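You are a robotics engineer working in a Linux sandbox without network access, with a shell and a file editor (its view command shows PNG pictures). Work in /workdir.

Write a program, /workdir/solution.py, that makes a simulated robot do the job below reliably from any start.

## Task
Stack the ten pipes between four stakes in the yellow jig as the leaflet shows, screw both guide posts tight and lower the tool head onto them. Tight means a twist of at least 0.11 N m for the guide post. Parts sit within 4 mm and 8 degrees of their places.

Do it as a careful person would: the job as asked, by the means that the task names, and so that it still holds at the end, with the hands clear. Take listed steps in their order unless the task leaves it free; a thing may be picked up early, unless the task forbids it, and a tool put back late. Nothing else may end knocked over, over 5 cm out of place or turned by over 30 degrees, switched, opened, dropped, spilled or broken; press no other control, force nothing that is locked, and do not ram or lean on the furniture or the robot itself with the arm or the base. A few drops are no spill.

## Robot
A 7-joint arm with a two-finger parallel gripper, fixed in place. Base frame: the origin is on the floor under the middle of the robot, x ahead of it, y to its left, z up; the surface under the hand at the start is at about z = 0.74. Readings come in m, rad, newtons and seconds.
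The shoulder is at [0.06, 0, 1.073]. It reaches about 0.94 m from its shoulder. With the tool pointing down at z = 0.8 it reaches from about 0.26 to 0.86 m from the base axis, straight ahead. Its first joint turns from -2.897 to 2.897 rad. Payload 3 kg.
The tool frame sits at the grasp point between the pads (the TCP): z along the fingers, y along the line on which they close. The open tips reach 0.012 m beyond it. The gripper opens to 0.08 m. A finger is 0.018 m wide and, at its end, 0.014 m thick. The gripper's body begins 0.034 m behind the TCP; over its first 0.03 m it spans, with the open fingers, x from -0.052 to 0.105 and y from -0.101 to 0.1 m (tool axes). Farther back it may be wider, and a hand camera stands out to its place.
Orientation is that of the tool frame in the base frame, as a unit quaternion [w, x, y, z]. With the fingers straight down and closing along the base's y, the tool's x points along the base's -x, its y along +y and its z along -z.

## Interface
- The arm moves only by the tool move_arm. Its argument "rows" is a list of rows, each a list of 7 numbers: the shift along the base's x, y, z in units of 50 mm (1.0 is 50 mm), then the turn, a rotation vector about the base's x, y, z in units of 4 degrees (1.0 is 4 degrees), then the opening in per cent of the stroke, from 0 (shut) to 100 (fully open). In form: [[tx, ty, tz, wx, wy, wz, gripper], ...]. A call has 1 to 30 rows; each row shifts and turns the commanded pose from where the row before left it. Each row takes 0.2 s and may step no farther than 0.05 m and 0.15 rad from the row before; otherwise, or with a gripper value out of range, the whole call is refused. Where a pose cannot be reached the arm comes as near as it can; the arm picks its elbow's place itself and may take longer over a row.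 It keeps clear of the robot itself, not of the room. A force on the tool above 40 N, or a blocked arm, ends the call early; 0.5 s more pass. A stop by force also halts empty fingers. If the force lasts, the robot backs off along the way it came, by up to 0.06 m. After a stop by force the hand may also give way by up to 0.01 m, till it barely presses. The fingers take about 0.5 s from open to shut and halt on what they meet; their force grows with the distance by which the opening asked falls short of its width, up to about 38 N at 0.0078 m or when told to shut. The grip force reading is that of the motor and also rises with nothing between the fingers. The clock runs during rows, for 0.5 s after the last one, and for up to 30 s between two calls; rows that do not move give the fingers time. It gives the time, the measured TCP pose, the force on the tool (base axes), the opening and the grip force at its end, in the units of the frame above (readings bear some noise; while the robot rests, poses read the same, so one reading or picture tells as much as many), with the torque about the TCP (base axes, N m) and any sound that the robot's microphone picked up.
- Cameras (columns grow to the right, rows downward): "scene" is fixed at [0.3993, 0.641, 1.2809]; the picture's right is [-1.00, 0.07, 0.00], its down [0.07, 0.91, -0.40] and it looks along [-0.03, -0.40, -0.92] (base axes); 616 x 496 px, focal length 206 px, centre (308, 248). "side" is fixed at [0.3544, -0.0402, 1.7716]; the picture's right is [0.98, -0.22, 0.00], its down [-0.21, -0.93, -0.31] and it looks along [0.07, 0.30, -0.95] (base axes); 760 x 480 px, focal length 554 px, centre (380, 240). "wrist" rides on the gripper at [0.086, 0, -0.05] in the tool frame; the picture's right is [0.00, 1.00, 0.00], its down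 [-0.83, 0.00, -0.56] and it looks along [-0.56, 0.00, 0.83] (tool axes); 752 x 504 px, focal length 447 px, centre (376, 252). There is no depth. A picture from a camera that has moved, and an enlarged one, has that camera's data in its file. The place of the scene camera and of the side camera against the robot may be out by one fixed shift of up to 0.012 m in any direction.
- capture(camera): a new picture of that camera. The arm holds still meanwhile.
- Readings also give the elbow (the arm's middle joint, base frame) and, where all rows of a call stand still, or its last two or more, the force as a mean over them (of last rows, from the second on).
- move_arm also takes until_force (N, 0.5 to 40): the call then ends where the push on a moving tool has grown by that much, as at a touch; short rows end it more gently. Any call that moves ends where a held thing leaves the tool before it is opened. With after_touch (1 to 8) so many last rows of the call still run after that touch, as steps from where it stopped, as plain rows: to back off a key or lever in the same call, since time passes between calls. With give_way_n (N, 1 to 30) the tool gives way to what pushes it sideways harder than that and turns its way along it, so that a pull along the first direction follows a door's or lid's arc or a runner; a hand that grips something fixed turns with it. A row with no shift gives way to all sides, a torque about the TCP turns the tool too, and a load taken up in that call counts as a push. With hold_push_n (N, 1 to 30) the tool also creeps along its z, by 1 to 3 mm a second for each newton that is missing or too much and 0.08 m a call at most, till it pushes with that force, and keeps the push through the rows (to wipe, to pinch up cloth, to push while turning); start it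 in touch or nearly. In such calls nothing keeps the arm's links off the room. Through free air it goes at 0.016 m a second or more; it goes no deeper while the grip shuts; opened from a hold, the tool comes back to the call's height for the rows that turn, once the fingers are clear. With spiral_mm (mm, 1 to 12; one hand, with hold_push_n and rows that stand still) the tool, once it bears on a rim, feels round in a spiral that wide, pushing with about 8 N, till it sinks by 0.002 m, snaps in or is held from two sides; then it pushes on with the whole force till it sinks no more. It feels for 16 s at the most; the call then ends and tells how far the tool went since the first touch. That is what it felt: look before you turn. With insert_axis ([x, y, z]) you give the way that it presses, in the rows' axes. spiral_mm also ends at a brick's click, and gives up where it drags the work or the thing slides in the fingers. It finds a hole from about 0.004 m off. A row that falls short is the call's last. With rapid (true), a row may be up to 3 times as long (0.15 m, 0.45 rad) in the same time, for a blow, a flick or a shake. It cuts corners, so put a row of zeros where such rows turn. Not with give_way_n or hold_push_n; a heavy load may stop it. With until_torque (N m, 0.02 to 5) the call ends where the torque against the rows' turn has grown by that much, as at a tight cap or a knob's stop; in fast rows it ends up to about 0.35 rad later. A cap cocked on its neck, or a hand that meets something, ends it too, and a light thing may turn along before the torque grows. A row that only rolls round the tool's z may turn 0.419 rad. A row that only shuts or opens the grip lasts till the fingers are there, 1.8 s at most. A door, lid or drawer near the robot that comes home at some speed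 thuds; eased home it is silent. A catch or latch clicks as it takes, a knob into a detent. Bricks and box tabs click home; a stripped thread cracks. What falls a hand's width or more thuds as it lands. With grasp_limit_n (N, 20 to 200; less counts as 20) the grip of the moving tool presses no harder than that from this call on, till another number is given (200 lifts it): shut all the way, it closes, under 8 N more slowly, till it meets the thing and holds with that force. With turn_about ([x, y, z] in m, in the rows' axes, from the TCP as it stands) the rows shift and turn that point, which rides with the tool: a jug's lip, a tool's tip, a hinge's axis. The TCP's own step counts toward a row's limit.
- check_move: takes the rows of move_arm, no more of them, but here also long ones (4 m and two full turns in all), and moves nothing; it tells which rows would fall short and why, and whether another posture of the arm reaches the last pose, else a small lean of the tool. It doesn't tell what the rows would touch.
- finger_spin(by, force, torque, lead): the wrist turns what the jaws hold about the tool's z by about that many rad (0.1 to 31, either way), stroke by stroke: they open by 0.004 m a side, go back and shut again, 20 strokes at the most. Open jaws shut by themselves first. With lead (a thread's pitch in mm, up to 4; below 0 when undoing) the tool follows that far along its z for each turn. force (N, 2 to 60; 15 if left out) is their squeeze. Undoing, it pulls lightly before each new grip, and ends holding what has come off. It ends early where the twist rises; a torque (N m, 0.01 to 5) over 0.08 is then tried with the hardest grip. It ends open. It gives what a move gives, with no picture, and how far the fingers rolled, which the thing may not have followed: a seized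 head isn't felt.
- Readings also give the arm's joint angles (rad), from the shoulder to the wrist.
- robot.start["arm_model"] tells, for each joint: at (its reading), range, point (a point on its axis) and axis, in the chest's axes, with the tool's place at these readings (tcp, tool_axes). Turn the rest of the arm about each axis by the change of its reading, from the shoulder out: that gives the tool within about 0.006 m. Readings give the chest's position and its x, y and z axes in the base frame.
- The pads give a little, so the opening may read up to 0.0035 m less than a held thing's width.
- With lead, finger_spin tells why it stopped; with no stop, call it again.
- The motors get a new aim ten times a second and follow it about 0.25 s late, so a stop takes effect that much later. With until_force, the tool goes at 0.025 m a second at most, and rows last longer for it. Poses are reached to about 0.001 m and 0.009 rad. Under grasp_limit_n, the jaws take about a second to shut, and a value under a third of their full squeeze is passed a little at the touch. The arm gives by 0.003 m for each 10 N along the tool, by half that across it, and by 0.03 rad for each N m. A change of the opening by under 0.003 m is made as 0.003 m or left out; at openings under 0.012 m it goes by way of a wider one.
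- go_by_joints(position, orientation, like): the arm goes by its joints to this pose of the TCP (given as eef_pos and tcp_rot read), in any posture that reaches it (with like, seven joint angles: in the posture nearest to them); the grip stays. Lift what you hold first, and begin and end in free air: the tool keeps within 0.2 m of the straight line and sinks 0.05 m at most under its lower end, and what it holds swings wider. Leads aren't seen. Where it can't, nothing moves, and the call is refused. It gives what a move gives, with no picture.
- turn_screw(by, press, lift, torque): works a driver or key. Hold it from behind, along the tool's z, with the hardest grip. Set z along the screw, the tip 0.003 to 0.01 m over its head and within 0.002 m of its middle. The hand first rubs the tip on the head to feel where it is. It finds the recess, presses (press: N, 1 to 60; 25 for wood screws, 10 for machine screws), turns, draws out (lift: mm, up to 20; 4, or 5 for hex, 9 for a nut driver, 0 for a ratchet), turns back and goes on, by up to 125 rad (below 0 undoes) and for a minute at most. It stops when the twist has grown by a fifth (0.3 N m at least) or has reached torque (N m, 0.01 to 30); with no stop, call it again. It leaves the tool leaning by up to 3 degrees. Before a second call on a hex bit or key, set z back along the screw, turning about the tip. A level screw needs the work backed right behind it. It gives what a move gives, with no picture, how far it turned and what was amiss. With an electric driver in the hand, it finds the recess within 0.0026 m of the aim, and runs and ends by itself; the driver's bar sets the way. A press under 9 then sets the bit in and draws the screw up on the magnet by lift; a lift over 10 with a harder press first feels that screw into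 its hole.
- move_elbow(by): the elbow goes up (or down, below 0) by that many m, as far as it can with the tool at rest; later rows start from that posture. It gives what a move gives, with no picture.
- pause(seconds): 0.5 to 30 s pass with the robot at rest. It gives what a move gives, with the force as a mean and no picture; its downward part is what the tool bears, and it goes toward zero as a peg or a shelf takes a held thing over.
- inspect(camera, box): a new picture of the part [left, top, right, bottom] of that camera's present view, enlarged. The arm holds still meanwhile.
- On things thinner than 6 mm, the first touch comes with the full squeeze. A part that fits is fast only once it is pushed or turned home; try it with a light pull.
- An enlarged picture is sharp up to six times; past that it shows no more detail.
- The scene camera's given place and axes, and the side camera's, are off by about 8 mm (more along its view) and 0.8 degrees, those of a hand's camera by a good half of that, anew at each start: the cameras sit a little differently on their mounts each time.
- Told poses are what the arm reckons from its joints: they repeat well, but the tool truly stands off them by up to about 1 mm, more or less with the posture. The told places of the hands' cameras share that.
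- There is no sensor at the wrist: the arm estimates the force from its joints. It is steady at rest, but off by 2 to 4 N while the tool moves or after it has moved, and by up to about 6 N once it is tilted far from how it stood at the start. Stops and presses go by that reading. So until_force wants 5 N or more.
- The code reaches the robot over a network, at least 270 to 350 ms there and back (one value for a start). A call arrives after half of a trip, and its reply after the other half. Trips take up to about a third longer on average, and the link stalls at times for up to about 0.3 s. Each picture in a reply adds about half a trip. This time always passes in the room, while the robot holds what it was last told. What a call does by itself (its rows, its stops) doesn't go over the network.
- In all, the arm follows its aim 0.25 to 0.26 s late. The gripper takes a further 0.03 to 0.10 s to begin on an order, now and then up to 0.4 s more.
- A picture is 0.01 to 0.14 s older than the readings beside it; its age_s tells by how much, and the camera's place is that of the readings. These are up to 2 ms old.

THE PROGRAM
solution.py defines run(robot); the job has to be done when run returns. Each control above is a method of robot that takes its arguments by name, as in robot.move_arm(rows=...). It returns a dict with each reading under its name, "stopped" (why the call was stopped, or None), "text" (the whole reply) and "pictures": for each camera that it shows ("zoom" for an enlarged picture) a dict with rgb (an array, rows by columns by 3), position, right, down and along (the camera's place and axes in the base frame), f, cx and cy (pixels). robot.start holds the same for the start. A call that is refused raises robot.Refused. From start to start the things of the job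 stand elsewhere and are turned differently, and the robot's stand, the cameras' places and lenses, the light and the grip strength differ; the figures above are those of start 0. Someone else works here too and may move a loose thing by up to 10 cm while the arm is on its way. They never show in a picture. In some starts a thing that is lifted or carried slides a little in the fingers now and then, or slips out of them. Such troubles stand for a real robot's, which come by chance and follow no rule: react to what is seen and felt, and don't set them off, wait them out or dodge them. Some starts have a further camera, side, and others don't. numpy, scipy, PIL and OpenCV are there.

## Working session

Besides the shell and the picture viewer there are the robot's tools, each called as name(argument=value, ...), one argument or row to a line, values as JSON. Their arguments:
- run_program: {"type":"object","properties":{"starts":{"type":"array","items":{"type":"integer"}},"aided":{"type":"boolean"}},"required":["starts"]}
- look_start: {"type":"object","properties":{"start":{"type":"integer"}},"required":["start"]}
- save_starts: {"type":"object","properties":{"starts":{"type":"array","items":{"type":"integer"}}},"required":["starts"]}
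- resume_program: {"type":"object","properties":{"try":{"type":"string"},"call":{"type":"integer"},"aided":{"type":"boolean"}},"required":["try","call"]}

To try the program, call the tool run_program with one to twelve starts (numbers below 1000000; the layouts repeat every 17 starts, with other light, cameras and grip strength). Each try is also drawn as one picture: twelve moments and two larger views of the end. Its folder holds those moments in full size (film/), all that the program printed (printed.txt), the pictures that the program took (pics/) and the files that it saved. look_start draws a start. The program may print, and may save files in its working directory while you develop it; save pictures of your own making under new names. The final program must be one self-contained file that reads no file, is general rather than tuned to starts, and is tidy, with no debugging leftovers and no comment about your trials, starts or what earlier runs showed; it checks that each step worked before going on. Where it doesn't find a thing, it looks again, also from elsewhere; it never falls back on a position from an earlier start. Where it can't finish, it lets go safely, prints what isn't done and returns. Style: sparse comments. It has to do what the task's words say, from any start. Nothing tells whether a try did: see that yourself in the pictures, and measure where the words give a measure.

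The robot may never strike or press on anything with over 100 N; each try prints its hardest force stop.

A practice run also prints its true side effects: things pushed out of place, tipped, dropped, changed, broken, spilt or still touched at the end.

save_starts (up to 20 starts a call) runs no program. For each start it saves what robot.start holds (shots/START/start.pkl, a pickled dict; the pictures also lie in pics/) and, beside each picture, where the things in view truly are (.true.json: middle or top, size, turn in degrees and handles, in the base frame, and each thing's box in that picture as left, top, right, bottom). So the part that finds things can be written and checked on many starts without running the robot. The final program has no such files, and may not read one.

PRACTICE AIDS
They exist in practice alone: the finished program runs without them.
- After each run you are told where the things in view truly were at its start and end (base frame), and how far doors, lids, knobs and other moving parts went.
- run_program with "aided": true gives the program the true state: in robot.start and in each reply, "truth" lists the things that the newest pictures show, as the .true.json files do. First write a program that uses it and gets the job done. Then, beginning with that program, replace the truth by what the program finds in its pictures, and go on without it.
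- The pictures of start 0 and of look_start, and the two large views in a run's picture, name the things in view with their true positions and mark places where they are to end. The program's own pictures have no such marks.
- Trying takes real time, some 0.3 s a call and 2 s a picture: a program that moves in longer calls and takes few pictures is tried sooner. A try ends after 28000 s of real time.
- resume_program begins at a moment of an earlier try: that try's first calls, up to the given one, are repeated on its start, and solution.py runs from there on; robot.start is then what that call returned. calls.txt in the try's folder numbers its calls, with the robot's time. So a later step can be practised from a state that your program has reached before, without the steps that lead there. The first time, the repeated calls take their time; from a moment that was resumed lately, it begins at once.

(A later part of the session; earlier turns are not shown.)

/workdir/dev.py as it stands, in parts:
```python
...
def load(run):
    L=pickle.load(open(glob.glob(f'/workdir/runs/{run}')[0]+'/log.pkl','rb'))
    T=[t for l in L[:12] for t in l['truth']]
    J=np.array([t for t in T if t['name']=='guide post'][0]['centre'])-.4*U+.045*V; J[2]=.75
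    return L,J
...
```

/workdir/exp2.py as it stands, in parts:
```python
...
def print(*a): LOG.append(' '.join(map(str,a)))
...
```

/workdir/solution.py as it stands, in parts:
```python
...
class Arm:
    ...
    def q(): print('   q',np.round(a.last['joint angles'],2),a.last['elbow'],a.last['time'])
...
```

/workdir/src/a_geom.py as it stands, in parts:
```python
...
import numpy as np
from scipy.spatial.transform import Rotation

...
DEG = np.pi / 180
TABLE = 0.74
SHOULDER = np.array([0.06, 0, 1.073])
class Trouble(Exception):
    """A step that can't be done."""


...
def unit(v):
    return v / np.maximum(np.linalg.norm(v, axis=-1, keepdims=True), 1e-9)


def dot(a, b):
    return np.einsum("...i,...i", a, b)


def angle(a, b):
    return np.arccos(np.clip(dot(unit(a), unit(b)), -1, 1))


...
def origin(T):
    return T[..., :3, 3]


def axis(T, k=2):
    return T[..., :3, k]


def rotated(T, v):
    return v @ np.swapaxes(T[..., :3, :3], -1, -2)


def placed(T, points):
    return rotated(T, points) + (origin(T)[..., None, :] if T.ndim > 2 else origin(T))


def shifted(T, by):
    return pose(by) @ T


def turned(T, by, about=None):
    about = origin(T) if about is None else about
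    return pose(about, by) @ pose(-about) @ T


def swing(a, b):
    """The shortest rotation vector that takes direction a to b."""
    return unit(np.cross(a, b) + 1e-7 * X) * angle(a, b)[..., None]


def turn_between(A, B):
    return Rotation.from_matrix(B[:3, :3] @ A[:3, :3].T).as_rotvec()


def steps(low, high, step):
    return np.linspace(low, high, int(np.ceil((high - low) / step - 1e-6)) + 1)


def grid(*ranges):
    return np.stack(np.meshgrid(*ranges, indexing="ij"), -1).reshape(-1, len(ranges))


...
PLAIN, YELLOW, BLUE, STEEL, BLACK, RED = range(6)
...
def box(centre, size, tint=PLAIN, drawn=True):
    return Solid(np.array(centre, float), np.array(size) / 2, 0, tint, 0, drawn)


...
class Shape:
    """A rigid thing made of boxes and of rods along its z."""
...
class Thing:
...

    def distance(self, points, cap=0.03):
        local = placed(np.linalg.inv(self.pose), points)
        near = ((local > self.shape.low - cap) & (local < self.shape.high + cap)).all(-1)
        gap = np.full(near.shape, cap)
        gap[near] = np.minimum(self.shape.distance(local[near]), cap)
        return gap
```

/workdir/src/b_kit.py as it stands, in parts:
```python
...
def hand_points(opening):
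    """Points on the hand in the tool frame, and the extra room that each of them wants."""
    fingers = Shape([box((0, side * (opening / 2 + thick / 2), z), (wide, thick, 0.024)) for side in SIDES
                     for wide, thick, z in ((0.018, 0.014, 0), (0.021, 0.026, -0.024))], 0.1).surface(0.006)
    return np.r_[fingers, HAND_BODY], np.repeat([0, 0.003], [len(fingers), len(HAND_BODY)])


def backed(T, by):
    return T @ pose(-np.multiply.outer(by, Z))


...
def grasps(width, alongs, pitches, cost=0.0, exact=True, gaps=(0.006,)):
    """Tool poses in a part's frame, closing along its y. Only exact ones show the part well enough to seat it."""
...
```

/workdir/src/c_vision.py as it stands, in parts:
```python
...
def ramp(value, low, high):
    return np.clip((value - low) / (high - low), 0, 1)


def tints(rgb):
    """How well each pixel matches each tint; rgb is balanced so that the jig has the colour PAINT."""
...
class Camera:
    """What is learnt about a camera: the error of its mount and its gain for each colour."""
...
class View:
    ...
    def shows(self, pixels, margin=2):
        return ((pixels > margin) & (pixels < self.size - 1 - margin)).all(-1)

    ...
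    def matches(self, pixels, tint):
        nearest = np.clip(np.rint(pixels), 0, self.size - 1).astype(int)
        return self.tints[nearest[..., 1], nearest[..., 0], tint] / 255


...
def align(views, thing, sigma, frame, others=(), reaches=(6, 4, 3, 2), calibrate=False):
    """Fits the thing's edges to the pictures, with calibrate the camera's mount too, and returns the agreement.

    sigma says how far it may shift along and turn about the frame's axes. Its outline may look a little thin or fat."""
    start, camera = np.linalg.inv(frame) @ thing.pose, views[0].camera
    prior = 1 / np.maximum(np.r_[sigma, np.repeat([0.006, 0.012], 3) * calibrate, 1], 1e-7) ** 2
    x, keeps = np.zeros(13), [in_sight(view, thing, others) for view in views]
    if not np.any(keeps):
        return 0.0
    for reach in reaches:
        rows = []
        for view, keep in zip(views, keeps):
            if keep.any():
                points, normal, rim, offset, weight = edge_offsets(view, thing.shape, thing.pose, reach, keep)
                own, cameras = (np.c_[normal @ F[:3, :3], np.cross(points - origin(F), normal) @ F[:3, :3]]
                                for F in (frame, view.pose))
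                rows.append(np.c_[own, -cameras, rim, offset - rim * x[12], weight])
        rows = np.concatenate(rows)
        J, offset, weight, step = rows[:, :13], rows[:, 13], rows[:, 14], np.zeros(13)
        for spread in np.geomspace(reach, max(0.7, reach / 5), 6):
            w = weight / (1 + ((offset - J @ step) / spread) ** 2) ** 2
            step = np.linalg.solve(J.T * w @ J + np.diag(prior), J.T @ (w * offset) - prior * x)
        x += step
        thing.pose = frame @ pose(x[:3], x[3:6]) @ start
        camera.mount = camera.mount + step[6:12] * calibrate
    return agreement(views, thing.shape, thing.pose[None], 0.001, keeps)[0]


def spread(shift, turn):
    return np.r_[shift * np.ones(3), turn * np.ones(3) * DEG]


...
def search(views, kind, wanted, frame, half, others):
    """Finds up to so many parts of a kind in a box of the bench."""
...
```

```bash
cd /workdir; sed -i 's/thing.pose\[None\], 0.001, keeps)/thing.pose[None], 0.002, keeps)/' src/c_vision.py
cat >> src/c_vision.py <<'E'


def find_jig(views):
    """The jig's rough pose, from the yellow that the pictures show at the level of its plate, or None."""
    cell = 0.005
    xs, ys = steps(-0.3, 1.0, cell), steps(-0.9, 0.9, cell)
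    points = grid(xs, ys, [TABLE + PLATE])
    yellow = np.zeros(len(points), np.float32)
    for view in views:
        pixels = view.pixels(points)
        yellow = np.maximum(yellow, view.matches(pixels, YELLOW) * view.shows(pixels), dtype=np.float32)
    window, fits = grid(*[steps(-0.2, 0.2, cell)] * 2, [0]), []
    for yaw in steps(0, 177, 3) * DEG:
        beyond = (abs(rotated(pose(turn=-yaw * Z), window)) - JIG.high)[:, :2].max(1)
        template = np.where(beyond < 0, 1, -0.5 * (beyond < 0.03)) / np.sum(beyond < 0)
        match = cv2.filter2D(yellow.reshape(len(xs), -1), -1, template.reshape(81, 81), borderType=cv2.BORDER_CONSTANT)
        fits.append((match.max(), pose(points[match.argmax()], yaw * Z)))
    score, T = max(fits, key=lambda fit: fit[0])
    if score > 0.25:
        return T if axis(T, 1) @ origin(T) > 0 else T @ pose(turn=np.pi * Z)
    return None
E
cat > src/d_arm.py <<'E'
# ---------------------------------------------------------------- the arm

UPPER_ARM, FOREARM, LONGEST_SPAN = 0.3266, 0.3928, 0.708
MIDDLE_YAW = 45 * DEG


def wrist_of(T):
    """For tool poses: the way from the shoulder to the wrist, and the level direction in which the arm reaches."""
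    flange = origin(T) - 0.207 * axis(T) - SHOULDER
    out = unit(flange * (1, 1, 0))
    return flange + 0.088 * unit(np.cross(np.cross(Z, out), axis(T))), out


def polar(T):
    """Tool poses as radius, bearing, height, tilt about x and y, and yaw from the middle of the last joint's range."""
    x, y, z = np.moveaxis(origin(T) - SHOULDER * X, -1, 0)
    bearing, tilt = np.arctan2(y, x), swing(-Z, axis(T))
    back = -axis(pose(turn=-tilt) @ T, 0)
    yaw = (np.arctan2(back[..., 1], back[..., 0]) - bearing - MIDDLE_YAW + np.pi) % (2 * np.pi) - np.pi
    return np.stack([np.hypot(x, y), bearing, z, tilt[..., 0], tilt[..., 1], yaw], -1)


def cartesian(q):
    radius, bearing, z, tilt_x, tilt_y, yaw = q.T
    point = np.c_[radius * np.cos(bearing), radius * np.sin(bearing), z] + SHOULDER * X
    return pose(point, np.c_[tilt_x, tilt_y, 0 * z]) @ pose(turn=np.outer(yaw + bearing + MIDDLE_YAW, Z)) @ DOWN


def strain(T):
    """How awkward tool poses are for the arm; infinite where they are out of its reach."""
    (wrist, out), q = wrist_of(T), polar(T)
    span, tilt, yaw = np.linalg.norm(wrist, axis=-1), np.hypot(q[..., 3], q[..., 4]), abs(q[..., 5])
    dip = np.arccos(np.clip((FOREARM ** 2 + span ** 2 - UPPER_ARM ** 2) / (2 * FOREARM * span), -1, 1))
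    bend = np.arcsin(wrist[..., 2] / span) - dip + 78 * DEG - np.arctan2(dot(axis(T), out), -T[..., 2, 2])
    cost = 1.5 * tilt ** 2 + 0.05 * yaw ** 2 + 0.6 * ramp(span, 0.68, LONGEST_SPAN) ** 2 + 5 * ramp(-bend, 0.15, 0.9)
    return np.where((span > LONGEST_SPAN) | (span < 0.27) | (yaw > 150 * DEG) | (tilt > 95 * DEG), np.inf, cost)


def eased(count):
    return (1 - np.cos(np.linspace(0, np.pi, int(np.ceil(count * np.pi / 2)) + 1)[1:, None])) / 2


def way(start, goal, height):
    """Three runs of poses: up to a height, across, and down to the goal; drawn in where the arm is too short."""
    corners, legs = polar(np.array([start, start, goal, goal])), []
    corners[1:3, 2] = height
    for a, b in zip(corners, corners[1:]):
        d = b - a
        length, turn = np.linalg.norm(d[:3] * (1, max(a[0], b[0]), 1)), np.linalg.norm([d[3], d[4], d[1] + d[5]])
        poses = cartesian(a + d * eased(max(length / 0.04, turn / 0.12, 0.1)))
        wrist, out = wrist_of(poses)
        excess = np.maximum(np.linalg.norm(wrist, axis=1, keepdims=True) - LONGEST_SPAN, 0)
        legs.append(shifted(poses, -1.1 * excess * out))
    return legs


class Arm:
    def __init__(self, robot):
        self.robot, self.reading, self.opening = robot, robot.start, 0.08
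        self.aim, self.camera = self.pose, Camera()

    @property
    def pose(self):
        return pose(self.reading["eef_pos"], Rotation.from_quat(np.roll(self.reading["tcp_rot"], -1)).as_rotvec())

    def look(self):
        return View(self.robot.capture(camera="wrist")["pictures"]["wrist"], self.camera, rows=380)

    def rows(self, poses):
        return [[*np.r_[(origin(b) - origin(a)) / 0.05, turn_between(a, b) / (4 * DEG)].tolist(),
                 min(self.opening / 0.0008, 100)] for a, b in zip([self.aim, *poses], poses)]

    def reaches(self, poses):
        """Whether the robot says that it can pass through these poses."""
        try:
            return "fall short" not in self.robot.check_move(rows=self.rows(poses))["text"]
        except self.robot.Refused:
            return False

    def order(self, control, **arguments):
        """Runs a control after which the arm stays wherever it ends; returns why it was stopped."""
        self.reading = getattr(self.robot, control)(**arguments)
        self.aim = self.pose
        return self.reading["stopped"]

    def run(self, poses, **guard):
        """One call through a few poses; returns whether it came to the last."""
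        stopped = self.order("move_arm", rows=self.rows(poses), **guard)
        if stopped and (not guard or "left the tool" in stopped):
            raise Upset(stopped)
        shift, turn = origin(poses[-1]) - origin(self.aim), turn_between(self.aim, poses[-1])
        if stopped or np.linalg.norm(shift) > 0.004 or np.linalg.norm(turn) > 0.025:
            return False
        self.aim = shifted(turned(self.aim, 0.8 * turn), 0.8 * shift)
        return True

    def line(self, goal, step):
        shift, turn = origin(goal) - origin(self.aim), turn_between(self.aim, goal)
        parts = eased(max(np.linalg.norm(shift) / step, np.linalg.norm(turn) / 0.12, 0.1))
        return [shifted(turned(self.aim, part * turn), part * shift) for part in parts]

    def follow(self, poses):
        for some in np.array_split(poses, 1 + len(poses) // 30):
            if not self.run(some):
                near = np.linalg.norm(origin(some[-1]) - origin(self.aim)) < 0.1
                if not (near and self.run(self.line(some[-1], 0.03)[:30])):
                    raise Upset("the arm fell short")

    def move(self, goal, step=0.03):
        self.follow(self.line(goal, step))

    def feel(self, goal):
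        """Goes straight and slowly till the goal or a touch; returns how far short it ended."""
        self.run(self.line(goal, 0.03), until_force=7.5)
        return np.linalg.norm(origin(goal) - origin(self.pose))

    def grip(self, opening):
        self.opening, aim = opening, self.aim
        if not self.order("move_arm", rows=self.rows([aim])):
            self.aim = aim
        return self.reading["width"]

    def wiggle_down(self, radius):
        self.order("move_arm", rows=self.rows([self.aim] * 5), hold_push_n=9, spiral_mm=radius, insert_axis=[0, 0, -1])

    def unwind(self):
        """Takes the arm, in free air, back to its plain posture if it has left that."""
        joints = self.reading["joint angles"]
        if abs(joints[2]) > 0.7 or abs(joints[4]) > 1.3:
            _, bearing, _, _, _, yaw = polar(self.pose)
            plain = [bearing, 0, 0, 2.1, 0, 1.1, -yaw - MIDDLE_YAW]
            try:
                self.order("go_by_joints", position=list(self.reading["eef_pos"]),
                           orientation=list(self.reading["tcp_rot"]), like=[float(a) for a in plain])
            except self.robot.Refused:
                self.order("move_elbow", by=0.3)
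E
python - <<'E'
s=open('/workdir/src/a_geom.py').read()
s=s.replace('''    """A step that can't be done."""
''','''    """The job can't be finished."""


class Upset(Exception):
    """A step went wrong; the bench has to be looked over before going on."""
''')
s=s.replace("from scipy.spatial","from scipy.sparse.csgraph import dijkstra\nfrom scipy.spatial")
open('/workdir/src/a_geom.py','w').write(s)
E
grep -n "go_by_joints\|move_elbow" -r runs/009_start0/solution.py runs/00[2-6]*/solution.py | head; cat runs/009_start0/printed.txt | cut -c1-260 | head -40
```

```text
runs/009_start0/solution.py:71:        a.last=robot.go_by_joints(position=list(P(0,0,1.15)),orientation=[qq[3],*qq[:3]]); print(a.last['text']); a.sync(); q()
 go z 1.1199 span 0.507 err [ 0.6 -0.1 -0.1] [0.1 0.  0.2] 1.9 F [-1.1, 0.6, -1.6] w 0.0801 0.0  
   q [ 0.92 -0.1  -0.25  2.05 -0.02  1.18 -0.12] [0.106, 0.0261, 1.3951] 1.9
45 {'stopped': None, 'text': 'every row is in reach', 'every row is in reach': '', 'truth': [{'name': 'short pipe', 'centre': [0.204, 0.414, 0.771], 'size': [0.034, 0.14, 0.034], 'yaw': 45.0, 'tilt': 0, 'foot_top_z': [0.755, 0.788]}, {'name': 'short pipe', 'ce
60 {'stopped': None, 'text': 'every row is in reach', 'every row is in reach': '', 'truth': [{'name': 'short pipe', 'centre': [0.204, 0.414, 0.771], 'size': [0.034, 0.14, 0.034], 'yaw': 45.0, 'tilt': 0, 'foot_top_z': [0.755, 0.788]}, {'name': 'short pipe', 'ce
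75 {'stopped': None, 'text': 'every row is in reach', 'every row is in reach': '', 'truth': [{'name': 'short pipe', 'centre': [0.204, 0.414, 0.771], 'size': [0.034, 0.14, 0.034], 'yaw': 45.0, 'tilt': 0, 'foot_top_z': [0.755, 0.788]}, {'name': 'short pipe', 'ce
90 {'stopped': None, 'text': 'would fall short: row 2 (row 2: joint 5 at its end (1 is at the shoulder); short by 0.097 m and 0.035 rad; another posture of the arm reaches the last pose)', 'would fall short': 'row 2 (row 2: joint 5 at its end (1 is at the shou
would fall short: row 1 (row 1: the arm is stretched; short by 0.262 m and 0.0 rad; no clear posture reaches the last pose from here)
 go z 1.0513 span 0.366 err [ 0.1 -0.2  1.3] [ 0.1  0.2 -0.1] 5.4 F [-0.3, -0.2, 0.2] w 0.0801 0.0  
   q [ 0.93 -0.21 -0.28  2.55  0.06  0.27 -0.19] [0.0849, -0.0049, 1.399] 5.4
 go z 1.0507 span 0.325 err [-0.6  0.5  0.7] [-0.1  0.1  0.2] 6.6 F [0.3, -2.5, 1.3] w 0.0801 0.1  
   q [ 1.33 -0.22 -0.62  2.68  0.3  -0.14 -0.44] [0.106, -0.015, 1.3959] 6.6
 go z 1.0499 span 0.304 err [ 0.5  0.1 -0.1] [0.2 0.1 0.1] 10.5 F [-0.3, -1.9, 4.3] w 0.0801 0.1  
   q [ 1.97 -0.93 -1.44  2.51 -2.33  0.43  1.48] [0.23, -0.1961, 1.2711] 10.5
 go z 1.0503 span 0.307 err [-0.1  0.7  0.3] [ 0.2 -0.1  0. ] 11.7 F [0.2, 0.6, 4.0] w 0.0801 0.1  
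   q [ 1.99 -1.25 -1.51  2.57 -2.79  0.6   1.61] [0.256, -0.24, 1.1758] 11.7
time: 11.7
eef_pos: [0.4769, 0.3227, 1.0503]
tcp_rot: [0.564, -0.303, 0.732, 0.234]
contact_force: [0.2, 0.6, 4.0]
ft_torque: [-0.43, 0.33, 0.11]
width: 0.0801
gripper_force: 0.1
joint angles: [1.988, -1.253, -1.506, 2.574, -2.794, 0.6, 1.606]
elbow: [0.256, -0.24, 1.1758]
joints allow a turn about the tool's z of: [0.873, -5.411]
chest position: [-0.0003, 0.0001, 1.0731]
chest axes: [[1.0, 0.0, 0.0], [0.0, 1.0, 0.0], [0.0, 0.0, 1.0]]
 go z 1.1200 span 0.507 err [0.3 0.  0. ] [0.1 0.1 0.3] 14.6 F [-1.5, 0.4, -1.4] w 0.0801 0.0  
   q [ 2.23 -0.66 -1.31  2.01 -0.64  1.38  0.35] [0.2309, -0.09, 1.336] 14.6
 go z 1.0493 span 0.458 err [ 0.1  0.3 -0.7] [-0.4 -0.1 -0.2] 16.6 F [-1.3, 2.1, 0.5] w 0.0801 0.0  
   q [ 2.68 -0.18 -1.73  2.15 -0.99  1.34  0.62] [0.1581, 0.0419, 1.3819] 16.6
 go z 1.0502 span 0.499 err [0.1 0.1 0.2] [0.2 0.  0. ] 19.9 F [-1.9, -0.2, 0.4] w 0.0801 0.1  
   q [ 2.24 -1.11 -1.51  2.07 -0.35  1.2   0.14] [0.299, -0.169, 1.2179] 19.9
 go z 1.2005 span 0.551 err [0.5 0.1 0.5] [ 0.  -0.1 -0.2] 22.0 F [-0.7, 1.6, 0.0] w 0.0801 0.0  
   q [ 2.22 -0.59 -1.23  1.84 -0.56  1.53  0.3 ] [0.214, -0.075, 1.351] 22.0
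time: 25.8
eef_pos: [0.4769, 0.3217, 1.1498]
tcp_rot: [0.594, -0.295, 0.707, 0.246]
contact_force: [0.8, -2.1, 3.9]
ft_torque: [-0.39, 0.44, 0.27]
```

```bash
cd /workdir; cat > src/e_plan.py <<'E'
# ---------------------------------------------------------------- planning

HOVER = 0.08
Hold = namedtuple("Hold", "grasp source spot goal")


class Spot:
    """A pose in which a part is taken or let go, depth deep in a socket or on a pin, and the pose it then rests in.

    At a snug spot there is just room for the hand, in the poses given by twins, among the parts already seated."""

    def __init__(self, kind, T, depth=0.0, rest=None, snug=False, touch=True):
        self.kind, self.pose, self.depth, self.snug, self.touch = kind, T, depth, snug, touch
        self.rest = T if rest is None else rest
        self.twins = pose(turn=[0 * X, np.pi * X]) if snug else kind.twins
        self.body = Thing(kind.shape, self.rest, kind)
        self.part = None

    def holds(self, part):
        off = origin(part.pose) - origin(self.rest)
        k = self.kind.long_axis
        return (part.kind is self.kind and np.linalg.norm(off[:2]) < 0.006 and abs(off[2]) < 0.007
                and abs(axis(part.pose, k) @ axis(self.rest, k)) > 0.99
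                and (part.kind is not HEAD or part.pose[2, 2] > 0.99))


def gaps(points, things, room=0.0, cap=0.03):
    """The least distance from the points to the table, and to each thing near them."""
    low, high = points.reshape(-1, 3).min(0) - cap, points.reshape(-1, 3).max(0) + cap
    near = [thing for thing in things if thing.reaches_into(low, high)]
    return np.array([(d - room).min() for d in (points[..., 2] - TABLE, *(t.distance(points, cap) for t in near))])


class Stop:
    """All ways for the hand to be at a spot, by grasp and twin, with costs that are worked out when needed."""

    def __init__(self, spot, things, arriving=True):
        self.spot, self.things, self.grasps = spot, things, spot.kind.grasps
        self.tools = (spot.pose @ spot.twins)[None] @ np.array([grasp.pose for grasp in self.grasps])[:, None]
        self.costs = strain(self.tools)
        palm = placed(self.tools, grid((0.021, -0.021), (0.101, -0.101), [-0.034]))
        self.costs[palm[..., 2].min(-1) < TABLE] = np.inf
        if arriving and (spot.depth or spot.snug):
            self.costs[[not grasp.exact for grasp in self.grasps]] = np.inf
        self.checked = ~np.isfinite(self.costs)

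    def crowding(self, grasp, tool):
        points, room = hand_points(grasp.opening)
        raised = shifted(tool, np.outer((0.5, 1), (self.spot.depth + 0.02) * Z))
        around = np.r_[[tool], backed(tool, steps(0.015, HOVER, 0.02)), raised]
        if gaps(placed(tool, points), self.things, room, 0.005).min() < 0.0005 or np.isinf(strain(around)).any():
            return np.inf
        table, *others = near = gaps(placed(around, points), self.things, room, 0.012)
        return np.inf if near.min() < 0.0005 else ramp(table, 0.003, 0) + 3 * np.sum(ramp(np.array(others), 0.008, 0) ** 2)

    def settle(self, g):
        """Finds the best twin for a grasp; returns whether that was known already."""
        known = True
        while not self.checked[g, t := self.costs[g].argmin()]:
            self.costs[g, t] += self.crowding(self.grasps[g], self.tools[g, t])
            self.checked[g, t], known = True, False
        return known

    def best(self, g):
        t = self.costs[g].argmin()
        return self.spot.pose @ self.spot.twins[t], self.tools[g, t]

    def rule_out(self, tool):
        alike = (angle(axis(self.tools), axis(tool)) < 5 * DEG) & (angle(axis(self.tools, 0), axis(tool, 0)) < 20 * DEG)
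        self.costs[alike], self.checked[alike] = np.inf, True


def cheapest(stops, goals):
    """The first hop, as stop and grasp, on the cheapest way from stop 0 to one of the last so many stops."""
    grasp_costs = np.array([grasp.cost for grasp in stops[0].grasps]) + 4
    places = np.array([origin(stop.spot.pose) for stop in stops])
    distances = np.linalg.norm(places[:, None] - places, axis=-1)
    ends = np.array([stop.costs.min(1) for stop in stops])
    for _ in range(1500):
        hops = ends[:, None] + (ends + grasp_costs)
        totals, before = dijkstra(hops.min(2) + distances, indices=0, return_predecessors=True)
        last = len(stops) - goals + totals[-goals:].argmin()
        if totals[last] > 45:
            break
        known = True
        while last:
            pair = before[last], last
            g, last = hops[pair].argmin(), pair[0]
            for k in pair:
                known &= stops[k].settle(g)
                ends[k, g] = stops[k].costs[g].min()
        if known:
            return stops[pair[1]], g
    return None


class Bench:
    """What is known to be on the bench. Its frame is the jig's, on the table."""

    def __init__(self, jig):
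        self.jig, self.frame = jig, jig.pose @ pose(-PLATE * Z)
        leaflet = pose((0, 0.163, 0), -30 * DEG * X) @ pose((0, 0.05, 0.16))
        self.fixtures = [jig, Thing(Shape([box(0 * Z, (0.8, 0.1, 0.32))], 1), self.frame @ leaflet),
                         Thing(Shape([box((0, 0.44, 0.1), (1.6, 0.4, 0.2)), box((-0.8, 0, 0.1), (0.38, 0.8, 0.2))], 1),
                               self.frame)]
        self.parts, self.homes, self.seats = [], [], list(self.plan())

    def plan(self):
        """The seats in the leaflet's order."""
        on_jig = self.jig.pose
        for y, x in grid((0.045, -0.045), (0.083, -0.083)):
            yield Spot(STAKE, on_jig @ pose((x, y, 0.039)), depth=0.0205)
        lying = pose(turn=-np.pi / 2 * X) @ pose(turn=np.pi / 2 * Z)
        for row, count in enumerate((4, 3, 2, 1)):
            for k in range(count):
                rest = np.array([((count - 1) / 2 - k) * 0.0387, 0, 0.04 + 0.0276 * row])
                # The fingers don't fit between two pipes: one is set down a little aside and rolls home,
                # and the last of a row is let go just over its place from a hand that leans outward.
                last = k > 0 and k == count - 1 and row == 0
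                aside = (0, 0, 0.0085) if last else (-0.012, 0, 0.0053 if row else 0.0073) if k else (0, 0, 0)
                yield Spot(PIPE, on_jig @ pose(rest + aside, -27 * DEG * Y * last) @ lying,
                           rest=on_jig @ pose(rest) @ lying, snug=True, touch=not last)
        for x in (-0.124, 0.124):
            yield Spot(POST, on_jig @ pose((x, 0, 0.145)), depth=0.0055, rest=on_jig @ pose((x, 0, 0.1425)))
        yield Spot(HEAD, on_jig @ pose((0, 0, 0.2115), np.pi / 2 * Z), depth=0.029)

    def point(self, x, y, height=0.0):
        return placed(self.frame, np.array([x, y, height]))

    def things(self, *but):
        return [thing for thing in self.fixtures + self.parts if thing not in but]

    def seated(self):
        return [seat.part for seat in self.seats if seat.part]

    def loose(self):
        return [part for part in self.parts if part not in self.seated()]

    def missing(self, kind):
        return kind.count - sum(part.kind is kind for part in self.parts)

    def on_table(self, part):
        T = self.frame.copy()
        T[:2, 3] = placed(part.pose, part.shape.low * Z * (part.kind is not PIPE))[:2]
        return T

    def note_holders(self):
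        """Adds the racks and sockets under the parts as they were laid out."""
        for part in self.parts:
            if part.kind is PIPE and part.pose[2, 3] > TABLE + 0.025:
                self.fixtures.append(Thing(CRADLE, self.on_table(part)))
            elif part.kind in (STAKE, POST) and abs(part.pose[2, 2]) > 0.98:
                self.fixtures.append(Thing(SOCKET, self.on_table(part)))
                self.homes.append(Spot(part.kind, part.pose, depth=0.018 if part.kind is STAKE else 0.0105))

    def match(self):
        """Settles which parts are in their seats."""
        for seat in self.seats:
            seat.part = next((part for part in self.parts if seat.holds(part)), None)

    def in_the_way(self, part):
        return gaps(placed(part.pose, part.kind.skin), [seat.body for seat in self.seats])[1:].min(initial=1) < 0.008

    def covered(self, part):
        above = placed(shifted(part.pose, np.outer((0.01, 0.02, 0.035), Z)), part.kind.skin)
        return gaps(above, [other for other in self.parts if other is not part]).min() < -0.002

    def rests(self, part, poses):
        """Free spots for the part: its kind's empty sockets, and the table between the fixtures."""
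        kind, others = part.kind, [other for other in self.parts if other is not part]
        spots = [home for home in self.homes if home.kind is kind and not home.holds(part)
                 and gaps(placed(home.pose, kind.skin), others).min() > 0.004]
        keep_off, free = self.things(part) + [seat.body for seat in self.seats], []
        for x, y, yaw in grid(steps(-0.5, 0.48, 0.035), steps(-0.155, 0.125, 0.04), steps(0, 270, 90) * DEG):
            for lying in poses:
                T = self.frame @ pose((x, y, 0), yaw * Z) @ lying
                skin = placed(T, kind.skin[::2])
                if (abs(placed(np.linalg.inv(self.frame), skin)[:, :2]) < (0.52, 0.19)).all():
                    free.append((gaps(skin, keep_off, cap=0.06)[1:].min(initial=0.06), T))
        for room, T in sorted(free, key=lambda f: -f[0]):
            if room > 0.015 and not any(np.linalg.norm(origin(T) - origin(spot.pose)) < 0.08 and
                                        np.linalg.norm(turn_between(T, spot.pose)) < 0.1 for spot in spots):
                spots.append(Spot(kind, T))
        return spots

    def stop(self, part, spot, arriving=True):
        beside = [self.jig, *self.seated()] if spot.snug else []
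        return Stop(spot, self.things(part, *beside), arriving)
E
cat > src/f_job.py <<'E'
# ---------------------------------------------------------------- the job

TALLEST = TABLE + 0.235
TIGHT_ENOUGH = 0.16


class Job:
    def __init__(self, robot):
        self.arm, self.bench, self.tight = Arm(robot), None, set()
        self.load = self.in_hand = self.focus = None

    # ------------------------------------------------------------ getting about

    def travel(self, goal, floor=TABLE + 0.09):
        """Goes up, across at the lowest clear height, and down to the goal."""
        start, things = self.arm.aim, self.bench.things(self.load) if self.bench else []
        points = hand_points(round(max(self.arm.opening, self.arm.reading["width"]), 3))[0]
        if self.load:
            points = np.r_[points, placed(self.in_hand, self.load.kind.skin)]
        lowest = max(start[2, 3], goal[2, 3])
        for height in steps(lowest, max(lowest, 1.25), 0.015):
            legs = way(start, goal, height)
            swept = placed(np.r_[legs[0][-1:], legs[1]], points)
            if swept[..., 2].min() > floor and gaps(swept, things, cap=0.02).min() > 0.013:
                break
        self.arm.follow(np.concatenate(legs))

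    def view_of(self, target, yaw, slant, distance):
        """Looks at a point from about that side and slant, with the hand above all that can stand on the bench."""
        turn, lean, far = grid(yaw * np.array([1, 0.75, 0.5]), slant + steps(-8, 32, 8), (0, 0.04, 0.08)).T
        bearing = np.arctan2(target[1], target[0] - SHOULDER[0])
        tools = pose(target, np.outer(bearing + turn * DEG, Z)) @ DOWN @ pose(turn=np.outer(26 - lean, DEG * Y))
        tools = tools @ pose(np.outer(distance + far, (np.sin(26 * DEG), 0, -np.cos(26 * DEG))) - (0.086, 0, -0.05))
        costs = strain(tools) + abs(turn - yaw) / 30 + abs(lean - slant) / 12 + 15 * far
        points, things = hand_points(0.08)[0], self.bench.things() if self.bench else []
        for k in np.argsort(costs)[:np.isfinite(costs).sum()]:
            hand = placed(tools[k], points)
            if hand[:, 2].min() > TALLEST and gaps(hand, things).min() > 0.02:
                self.travel(tools[k], TALLEST)
                self.arm.unwind()
                return [self.arm.look()]
        return []

    def views_around(self, target, distance):
        yaws = (-75, 0, 75) if polar(self.arm.aim)[5] + MIDDLE_YAW < 0 else (75, 0, -75)
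        return [view for yaw in yaws for view in self.view_of(target, yaw, 24, distance)]

    # ------------------------------------------------------------ finding things

    def set_up(self):
        """Finds the jig, learns the hand camera's errors from it, and finds the parts."""
        guess = find_jig([View(picture, Camera()) for picture in self.arm.robot.start["pictures"].values()])
        sweep = [SHOULDER * X + (0.55 * np.cos(a), 0.55 * np.sin(a), TABLE) for a in np.array([45, 20, 70, -10, -45]) * DEG]
        for target in ([] if guess is None else [origin(guess)]) + sweep:
            if self.calibrate(target):
                break
        else:
            raise Trouble("the yellow jig wasn't found")
        self.survey([self.bench.point(x, 0) for x in (0.31, -0.31)], self.jig_views)
        self.bench.note_holders()

    def calibrate(self, target):
        camera = self.arm.camera = Camera()
        views = self.view_of(target, 0, 16, 0.46)
        guess = find_jig(views)
        if guess is None:
            return False
        paint = views[0].rgb[views[0].tints[..., YELLOW] > 128]
        camera.light = (np.median(paint, 0) / PAINT).astype(np.float32)
        views = self.views_around(origin(guess), 0.35) + self.view_of(origin(guess), -30, 42, 0.4)
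        jig = Thing(JIG, guess)
        for reaches in ((24, 16, 10, 6), (4, 3, 2, 2, 2)):
            score = align(views, jig, np.array([0.02, 0.02, 0.0003, 0, 0, 0.1]), jig.pose, (), reaches, calibrate=True)
        if score > 0.4:
            self.bench, self.jig_views = Bench(jig), views
        return score > 0.4

    def survey(self, targets, views=()):
        """Looks from all sides at these points, and then elsewhere until every part is accounted for."""
        bench, views = self.bench, list(views)
        elsewhere = [bench.point(x, y) for y in (-0.05, 0.1, -0.2) for x in (0, 0.3, -0.3, 0.5, -0.5)]
        for k, target in enumerate([*targets, *sorted(elsewhere[:5], key=lambda p: np.linalg.norm(p - targets[0])),
                                    *elsewhere[5:]]):
            views += self.views_around(target + 0.06 * Z, 0.44)
            if k + 1 >= len(targets):
                self.take_stock(views)
                views = views[-3:]
                if not any(bench.missing(kind) for kind in KINDS):
                    return
        if not bench.parts:
            raise Trouble("no parts were found")

    def take_stock(self, views):
        """Forgets the parts that aren't where they were, and searches the pictures for all that are missing."""
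        bench = self.bench
        for part in list(bench.parts):
            seeing = [view for view in views if view.shows(view.pixels(origin(part.pose)), 30)]
            if len(seeing) > 1 and not (part in bench.seated() and bench.covered(part)):
                seen = Thing(part.shape, part.pose, part.kind)
                score = align(seeing, seen, spread(0.002, 1), seen.pose, bench.things(part))
                if score < part.kind.sure * (0.4 if part in bench.seated() else 0.85):
                    bench.parts.remove(part)
                elif part not in bench.seated():
                    part.pose = seen.pose
        for kind in KINDS:
            if bench.missing(kind):
                bench.parts += search(views, kind, bench.missing(kind), bench.frame, (0.62, 0.26), bench.things())
        bench.match()

    def confirm(self, part, sigma):
        """Refines a part's pose by one picture from where the hand is; it has to be there."""
        score = align([self.arm.look()], part, sigma, pose(origin(part.pose)), self.bench.things(part))
        if score < 0.65 * part.kind.sure:
            self.bench.parts.remove(part)
            raise Upset(f"a {part.kind.name} isn't where it should be")

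    # ------------------------------------------------------------ handling

    def plan(self, part, goals, by_way_of=()):
        """The first hop that takes the part toward one of the goals, or None."""
        bench, arm = self.bench, self.arm
        depth = max([spot.depth for spot in bench.homes + bench.seats if spot.holds(part)], default=0.0)
        stops = [bench.stop(part, Spot(part.kind, part.pose, depth), arriving=False),
                 *(bench.stop(part, spot) for spot in (*by_way_of, *goals))]
        for _ in range(40):
            hop = cheapest(stops, len(goals))
            if hop is None:
                break
            stop, g = hop
            (source, take), (goal, leave) = stops[0].best(g), stop.best(g)
            hover = backed(take, HOVER)
            there = [*self.waypoints(arm.aim, hover), take]
            if not arm.reaches(there):
                stops[0].rule_out(take)
            elif not arm.reaches([*there, *self.waypoints(take, leave), backed(leave, HOVER)]):
                stop.rule_out(leave)
            else:
                return Hold(part.kind.grasps[g], Spot(part.kind, source, depth), stop.spot, goal)
        return None

    @staticmethod
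    def waypoints(start, goal):
        up, across, down = way(start, goal, max(start[2, 3], goal[2, 3], TABLE + 0.16) + 0.03)
        return [up[-1], *(some[-1] for some in np.array_split(across, min(4, len(across)))), down[-1]]

    def approach(self, part, grasp):
        """Brings the open fingers round the part."""
        arm = self.arm
        arm.opening, self.focus = grasp.opening, origin(part.pose)
        self.travel(backed(part.pose @ grasp.pose, HOVER))
        self.confirm(part, spread(np.array([0.002, 0.002, 0.0005]), np.array([0.2, 0.2, 1])))
        tool = part.pose @ grasp.pose
        arm.move(backed(tool, HOVER - 0.015))
        if arm.feel(tool) > 0.003:
            raise Upset("something is in the hand's way")
        if arm.reading["stopped"]:
            arm.move(backed(arm.pose, 0.0012))

    def pick(self, part, hold):
        arm, grasp = self.arm, hold.grasp
        part.pose = hold.source.pose
        self.approach(part, grasp)
        width = arm.grip(0)
        if not -0.005 < width - grasp.width < 0.003:
            arm.grip(grasp.opening)
            raise Upset(f"the {part.kind.name} isn't between the fingers")
        # The pads centre and square the part; it can only be off along them.
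        off = np.linalg.inv(arm.pose) @ part.pose @ grasp.pose
        self.in_hand = pose(origin(off) * (1, 0, 1), turn_between(np.eye(4), off) * Y) @ np.linalg.inv(grasp.pose)
        self.load = part
        arm.move(shifted(arm.aim, (hold.source.depth + 0.015) * Z), 0.015)

    def aim_at(self, spot, goal):
        """The tool pose that puts the held part at the goal, from a picture of the part and of the jig."""
        arm, part, jig = self.arm, self.load, Thing(JIG, self.bench.jig.pose)
        view, part.pose = arm.look(), arm.pose @ self.in_hand
        slide = 0.002 if part.kind is PIPE else 0.0007
        align([view], part, spread(np.array([slide, 0.0007, 0.001]), np.array([0.2, 1.5, 0.2])), arm.pose)
        self.in_hand = np.linalg.inv(arm.pose) @ part.pose
        if spot in self.bench.seats and part.kind in (STAKE, POST):
            align([view], jig, np.array([0.001, 0.001, 0.0002, 0, 0, 0.001]), jig.pose, self.bench.parts)
        return jig.pose @ np.linalg.inv(self.bench.jig.pose) @ goal @ np.linalg.inv(self.in_hand)

    def lower(self, spot, goal):
        """Brings the held part down to the goal; returns whether it got there."""
        arm = self.arm
        self.focus = origin(goal)
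        self.travel(shifted(goal @ np.linalg.inv(self.in_hand), (spot.depth + 0.018) * Z))
        for radius in (4, 8) if spot.depth else (0,):
            tool = self.aim_at(spot, goal)
            arm.move(shifted(tool, (spot.depth + 0.008) * Z))
            arm.feel(shifted(tool, -0.005 * Z * spot.touch))
            if spot.depth and arm.pose[2, 3] - tool[2, 3] > 0.0022:
                arm.wiggle_down(radius)
            if arm.pose[2, 3] - tool[2, 3] < (spot.depth / 2 or 0.006):
                return True
            arm.move(shifted(arm.pose, (tool[2, 3] + spot.depth + 0.018 - arm.pose[2, 3]) * Z))
        return False

    def let_go(self, opening):
        self.load = None
        self.arm.grip(opening)
        self.arm.move(backed(self.arm.aim, 0.03), 0.008)
        self.arm.move(backed(self.arm.aim, HOVER - 0.03))

    def carry(self, part, hold):
        spot = hold.spot
        self.pick(part, hold)
        self.put_back = hold
        if not self.lower(spot, hold.goal):
            raise Upset(f"the {part.kind.name} doesn't go into its place")
        self.let_go(hold.grasp.width + 0.0047 if spot.snug else hold.grasp.opening)
        part.pose = spot.rest
        if spot.depth:
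            self.confirm(part, spread(np.array([0.001, 0.001, 0.004]), 0.3))
        elif spot.snug:
            self.confirm(part, spread(np.array([0.002, 0.002, 0.001]), 1))
        else:
            self.survey([origin(spot.pose) * (1, 1, 0) + TABLE * Z])
        self.bench.match()

    def bring(self, part, goals, detours=True):
        """Moves the part one hop toward one of the goals; returns whether there is a way."""
        if self.bench.covered(part):
            return False
        hold = self.plan(part, goals)
        if not hold and detours:
            hold = self.plan(part, goals, self.bench.rests(part, part.kind.lying))
        if hold:
            self.carry(part, hold)
        return bool(hold)

    def set_aside(self, part):
        goals = [spot for spot in self.bench.rests(part, part.kind.lying[:1])
                 if np.linalg.norm(turn_between(spot.pose, part.pose)) > 0.2
                 or np.linalg.norm(origin(spot.pose) - origin(part.pose)) > 0.03]
        return bool(goals) and self.bring(part, goals, detours=False)

    def fill(self, seat):
        """Takes one step toward filling the seat; returns whether any was possible."""
        bench = self.bench
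        strays = [part for part in bench.loose() if bench.in_the_way(part)]
        if any(part.kind is not seat.kind and self.set_aside(part) for part in strays):
            return True
        parts = [part for part in bench.loose() if part.kind is seat.kind]
        parts.sort(key=lambda part: (part not in strays, origin(part.pose) @ axis(bench.frame, 1)))
        if any(self.bring(part, [seat], detours) for detours in (False, True) for part in parts[:3]):
            return True
        for near in (*parts[:1], seat.body)[:2 * len(parts)]:
            skin = placed(near.pose, near.kind.skin)
            others = [(other.distance(skin, 0.04).min(), other) for other in bench.loose() if other is not near]
            if any(gap < 0.04 and self.set_aside(other) for gap, other in sorted(others, key=lambda o: o[0])[:2]):
                return True
        return False

    def tighten(self, seat):
        arm, post = self.arm, seat.part
        stop = self.bench.stop(post, Spot(POST, pose(origin(post.pose))), arriving=False)
        stop.settle(0)
        post.pose = stop.best(0)[0]
        self.approach(post, POST.grasps[0])
        for torque in (TIGHT_ENOUGH, 1.4 * TIGHT_ENOUGH):
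            for _ in range(4):
                if "rose to the torque" in (arm.order("finger_spin", by=30, force=30, torque=torque, lead=1.5) or ""):
                    break
            else:
                raise Upset("a guide post doesn't come tight")
        self.let_go(POST.grasps[0].opening)
        post.pose = seat.rest
        self.confirm(post, spread(np.array([0.001, 0.001, 0.004]), 0.3))
        self.tight.add(seat)

    def free_hand(self):
        """Puts back what the hand still holds, and draws it away."""
        arm = self.arm
        if self.load and arm.reading["width"] > self.put_back.grasp.width / 2:
            source = self.put_back.source
            try:
                arm.move(shifted(arm.aim, 0.02 * Z))
                if not self.lower(source, source.pose):
                    arm.feel(shifted(arm.aim, -0.08 * Z))
            except Upset:
                pass
        if self.load:
            self.bench.parts.remove(self.load)
        self.load = None
        arm.grip(max(arm.opening, arm.reading["width"] + 0.008))
        arm.run(arm.line(backed(arm.aim, 0.05), 0.015), until_force=15)

    def step(self):
        """Does the next thing that is left to do; returns whether there was any."""
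        bench = self.bench
        bench.match()
        self.tight = {seat for seat in self.tight if seat.part}
        for seat in bench.seats:
            if seat.part and (seat.kind is not POST or seat in self.tight):
                continue
            if seat.part:
                self.tighten(seat)
            elif not self.fill(seat):
                # A stake that can't be had yet may come free as the pipes go; it still fits in afterwards.
                if seat.kind is STAKE and not all(s.part for s in bench.seats if s.kind is PIPE):
                    continue
                raise Trouble(f"no {seat.kind.name} can be brought to its place")
            return True
        return False

    def work(self):
        upset = False
        for _ in range(60):
            try:
                if upset:
                    upset = False
                    self.free_hand()
                    self.survey([self.focus * (1, 1, 0) + TABLE * Z])
                if not self.step():
                    return
            except Upset as error:
                print(f"Looking again: {error}.")
                upset = True
        raise Trouble("too many steps went wrong")


def run(robot):
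    job = Job(robot)
    try:
        job.set_up()
        job.work()
        print("Done: stakes and pipes are stacked, both guide posts are tight and the tool head is on them.")
    except (Trouble, Upset) as error:
        print(f"Not done: {error}.")
E
python - <<'E'
s=open('/workdir/src/a_geom.py').read()
s=s.replace('''    def distance(self, points, cap=0.03):
''','''    def reaches_into(self, low, high):
        middle = placed(self.pose, (self.shape.low + self.shape.high) / 2)
        half = abs(self.pose[:3, :3]) @ (self.shape.high - self.shape.low) / 2
        return (middle - half < high).all() and (middle + half > low).all()

    def distance(self, points, cap=0.03):
''')
open('/workdir/src/a_geom.py','w').write(s)
E
```

```text
(no output)
```

```bash
cd /workdir; cat > mock.py <<'E'
from dev import *
import warnings
exec(source())
class Refused(Exception): pass
class Mock:
    Refused=Refused
    def __init__(s):
        s.T=pose((.293,.4576,1.1))@DOWN; s.w=.08; s.start=s.read(); s.n=0; s.job=None; s.trace=[]
    def read(s,st=None):
        q=Rotation.from_matrix(s.T[:3,:3]).as_quat()
        return {'eef_pos':origin(s.T).tolist(),'tcp_rot':np.roll(q,1).tolist(),'width':s.w,'stopped':st,'joint angles':[0]*7,'text':''}
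    def check_move(s,rows):
        assert len(rows)<=30; return {'text':'every row is in reach'}
    def move_arm(s,rows,**k):
        assert 1<=len(rows)<=30,len(rows)
        for r in rows:
            r=np.array(r); assert np.linalg.norm(r[:3])<=1 and np.linalg.norm(r[3:6])*4*DEG<=.15,r
            s.T=shifted(turned(s.T,r[3:6]*4*DEG),r[:3]*.05); s.w=r[6]*.0008 or s.held; s.n+=1; s.trace.append(s.T)
        return s.read()
    def finger_spin(s,**k): return s.read('the twist at the wrist rose to the torque asked for')
def desc(T):
    q=polar(T); return 'tilt %2.0f yaw %4.0f span %.3f'%(np.hypot(q[3],q[4])/DEG,q[5]/DEG+45,np.linalg.norm(wrist_of(T)[0]))
class MJob(Job):
    quiet=False
    def confirm(s,part,sigma): pass
    def survey(s,*a): s.bench.match()
    def aim_at(s,spot,goal): return goal@np.linalg.inv(s.in_hand)
    def lower(s,spot,goal):
        s.travel(shifted(goal @ np.linalg.inv(s.in_hand), (spot.depth + 0.018) * Z)); s.arm.move(s.aim_at(spot,goal)); return True
    def carry(s,part,hold):
        s.arm.robot.held=hold.grasp.width; Fi=np.linalg.inv(s.bench.frame); n=s.arm.robot.n; t=time.time()-s.t0
        super().carry(part,hold); s.t0=time.time()
        s.hops.append((part.kind.name,hold.spot in s.bench.seats))
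        if not s.quiet: print(part.kind.name[:5],(placed(Fi,origin(hold.source.pose))*1000).round(),desc(hold.source.pose@hold.grasp.pose),'->',(placed(Fi,origin(hold.goal))*1000).round(),desc(hold.goal@hold.grasp.pose),'g',(origin(hold.grasp.pose)*1000).round(),'rows',s.arm.robot.n-n,'zmax %.2f'%max(T[2,3] for T in s.arm.robot.trace[n+8:]),'t%.1f'%t)
def make(n):
    import json
    T=[t for c in('scene','side','wrist') for f in glob.glob(f'/workdir/shots/{n}/pics/*{c}.true.json') for t in (lambda d:d['things'] if isinstance(d,dict) else d)(json.load(open(f)))]
    J=np.array([t for t in T if t['name']=='guide post'][0]['centre'])-.4*U+.045*V; J[2]=.75
    r=Mock(); job=MJob(r); b=job.bench=Bench(Thing(JIG,pose(J,-45*DEG*Z))); job.t0=time.time(); job.hops=[]
    for u in(-.2624,.2624):
        for k in range(-2,3): b.parts.append(Thing(PIPE.shape,b.frame@pose((u,k*.064,.0315),np.pi/2*Y),PIPE))
    for v in(-.0825,-.0275,.0275,.0825): b.parts.append(Thing(STAKE.shape,pose(b.point(-.4,v,.0435)),STAKE))
    for v in(-.045,.045): b.parts.append(Thing(POST.shape,pose(b.point(.4,v,.1425)),POST))
    h=[t for t in T if 'head' in t['name']][0]
    b.parts.append(Thing(HEAD.shape,pose([*h['centre'][:2],.805],(h['yaw']+90)*DEG*Z),HEAD))
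    b.note_holders(); return job
if __name__=='__main__':
    for n in sys.argv[1:]:
        job=make(n); print('layout',n,origin(job.bench.frame)); job.quiet=len(sys.argv)>3
        try: job.work()
        except Trouble as e: print('TROUBLE',e)
        print(len(job.hops),job.arm.robot.n*.2)
E
python mock.py 12 2>&1 | tail -40
```

```text
layout 12 [0.583  0.4277 0.74  ]
tool  [  19. -115.   65.] tilt  0 yaw   50 span 0.479 -> [ -10. -155.   65.] tilt  0 yaw    6 span 0.436 g [0. 0. 6.] rows 65 zmax 1.10 t1.0
stake [-400.  -83.   43.] tilt  0 yaw   46 span 0.592 -> [83. 45. 49.] tilt  0 yaw   42 span 0.647 g [ 0.  0. 24.] rows 69 zmax 0.90 t0.0
stake [-400.  -27.   43.] tilt  0 yaw   48 span 0.640 -> [-83.  45.  49.] tilt  0 yaw   44 span 0.632 g [ 0.  0. 24.] rows 63 zmax 0.90 t0.0
stake [-400.   28.   43.] tilt  6 yaw   50 span 0.676 -> [ 83. -45.  49.] tilt  6 yaw   43 span 0.545 g [ 0.  0. 24.] rows 65 zmax 0.90 t0.0
stake [-400.   83.   43.] tilt 18 yaw    6 span 0.684 -> [-83. -45.  49.] tilt 18 yaw   74 span 0.529 g [ 0.  0. 24.] rows 67 zmax 0.90 t0.0
pipe [-262. -128.   31.] tilt  7 yaw   70 span 0.477 -> [58.  0. 50.] tilt  0 yaw   11 span 0.600 g [-4.  0.  0.] rows 60 zmax 0.89 t0.0
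pipe [ 262. -128.   31.] tilt  7 yaw  121 span 0.536 -> [ 7.  0. 57.] tilt  0 yaw    6 span 0.592 g [-4.  0.  0.] rows 68 zmax 0.88 t0.0
pipe [-262.  -64.   31.] tilt  7 yaw   72 span 0.537 -> [-31.   0.  57.] tilt  0 yaw    3 span 0.589 g [-4.  0.  0.] rows 69 zmax 0.88 t0.0
pipe [262. -64.  31.] tilt  7 yaw  118 span 0.591 -> [-58.   0.  58.] tilt 27 yaw    1 span 0.595 g [-4.  0.  0.] rows 70 zmax 0.88 t0.0
pipe [-262.    0.   31.] tilt  7 yaw   74 span 0.597 -> [39.  0. 78.] tilt  0 yaw    9 span 0.594 g [-4.  0.  0.] rows 70 zmax 0.90 t0.0
pipe [262.   0.  31.] tilt  7 yaw  116 span 0.646 -> [-12.   0.  83.] tilt  0 yaw    5 span 0.588 g [-4.  0.  0.] rows 70 zmax 0.91 t0.0
pipe [262.  64.  31.] tilt 15 yaw  114 span 0.682 -> [-51.   0.  83.] tilt  0 yaw    1 span 0.586 g [-4.  0.  0.] rows 71 zmax 0.91 t0.0
pipe [-262.   64.   31.] tilt  7 yaw   75 span 0.657 -> [ 19.   0. 105.] tilt  0 yaw    7 span 0.590 g [-4.  0.  0.] rows 70 zmax 0.93 t0.0
pipe [-262.  128.   31.] tilt 22 yaw   76 span 0.679 -> [-31.   0. 111.] tilt  0 yaw    3 span 0.585 g [-4.  0.  0.] rows 73 zmax 0.94 t0.0
pipe [262. 128.  31.] tilt 29 yaw  105 span 0.689 -> [ 445. -155.   17.] tilt 25 yaw  129 span 0.544 g [-10.   0.  58.] rows 78 zmax 1.00 t1.6
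pipe [ 445. -155.   17.] tilt  7 yaw  135 span 0.633 -> [  0.   0. 133.] tilt  0 yaw    6 span 0.588 g [-4.  0.  0.] rows 56 zmax 0.96 t0.0
guide [400. -45. 142.] tilt  6 yaw   37 span 0.679 -> [-124.    0.  155.] tilt  6 yaw   40 span 0.574 g [ 0.  0. 40.] rows 75 zmax 1.07 t0.0
guide [400.  45. 142.] tilt 25 yaw    3 span 0.689 -> [124.   0. 155.] tilt 25 yaw   46 span 0.557 g [ 0.  0. 40.] rows 66 zmax 1.01 t0.0
tool  [ -10. -155.   65.] tilt  0 yaw    6 span 0.436 -> [  0.   0. 222.] tilt  0 yaw    6 span 0.596 g [0. 0. 6.] rows 52 zmax 1.05 t0.0
19 263.8
```

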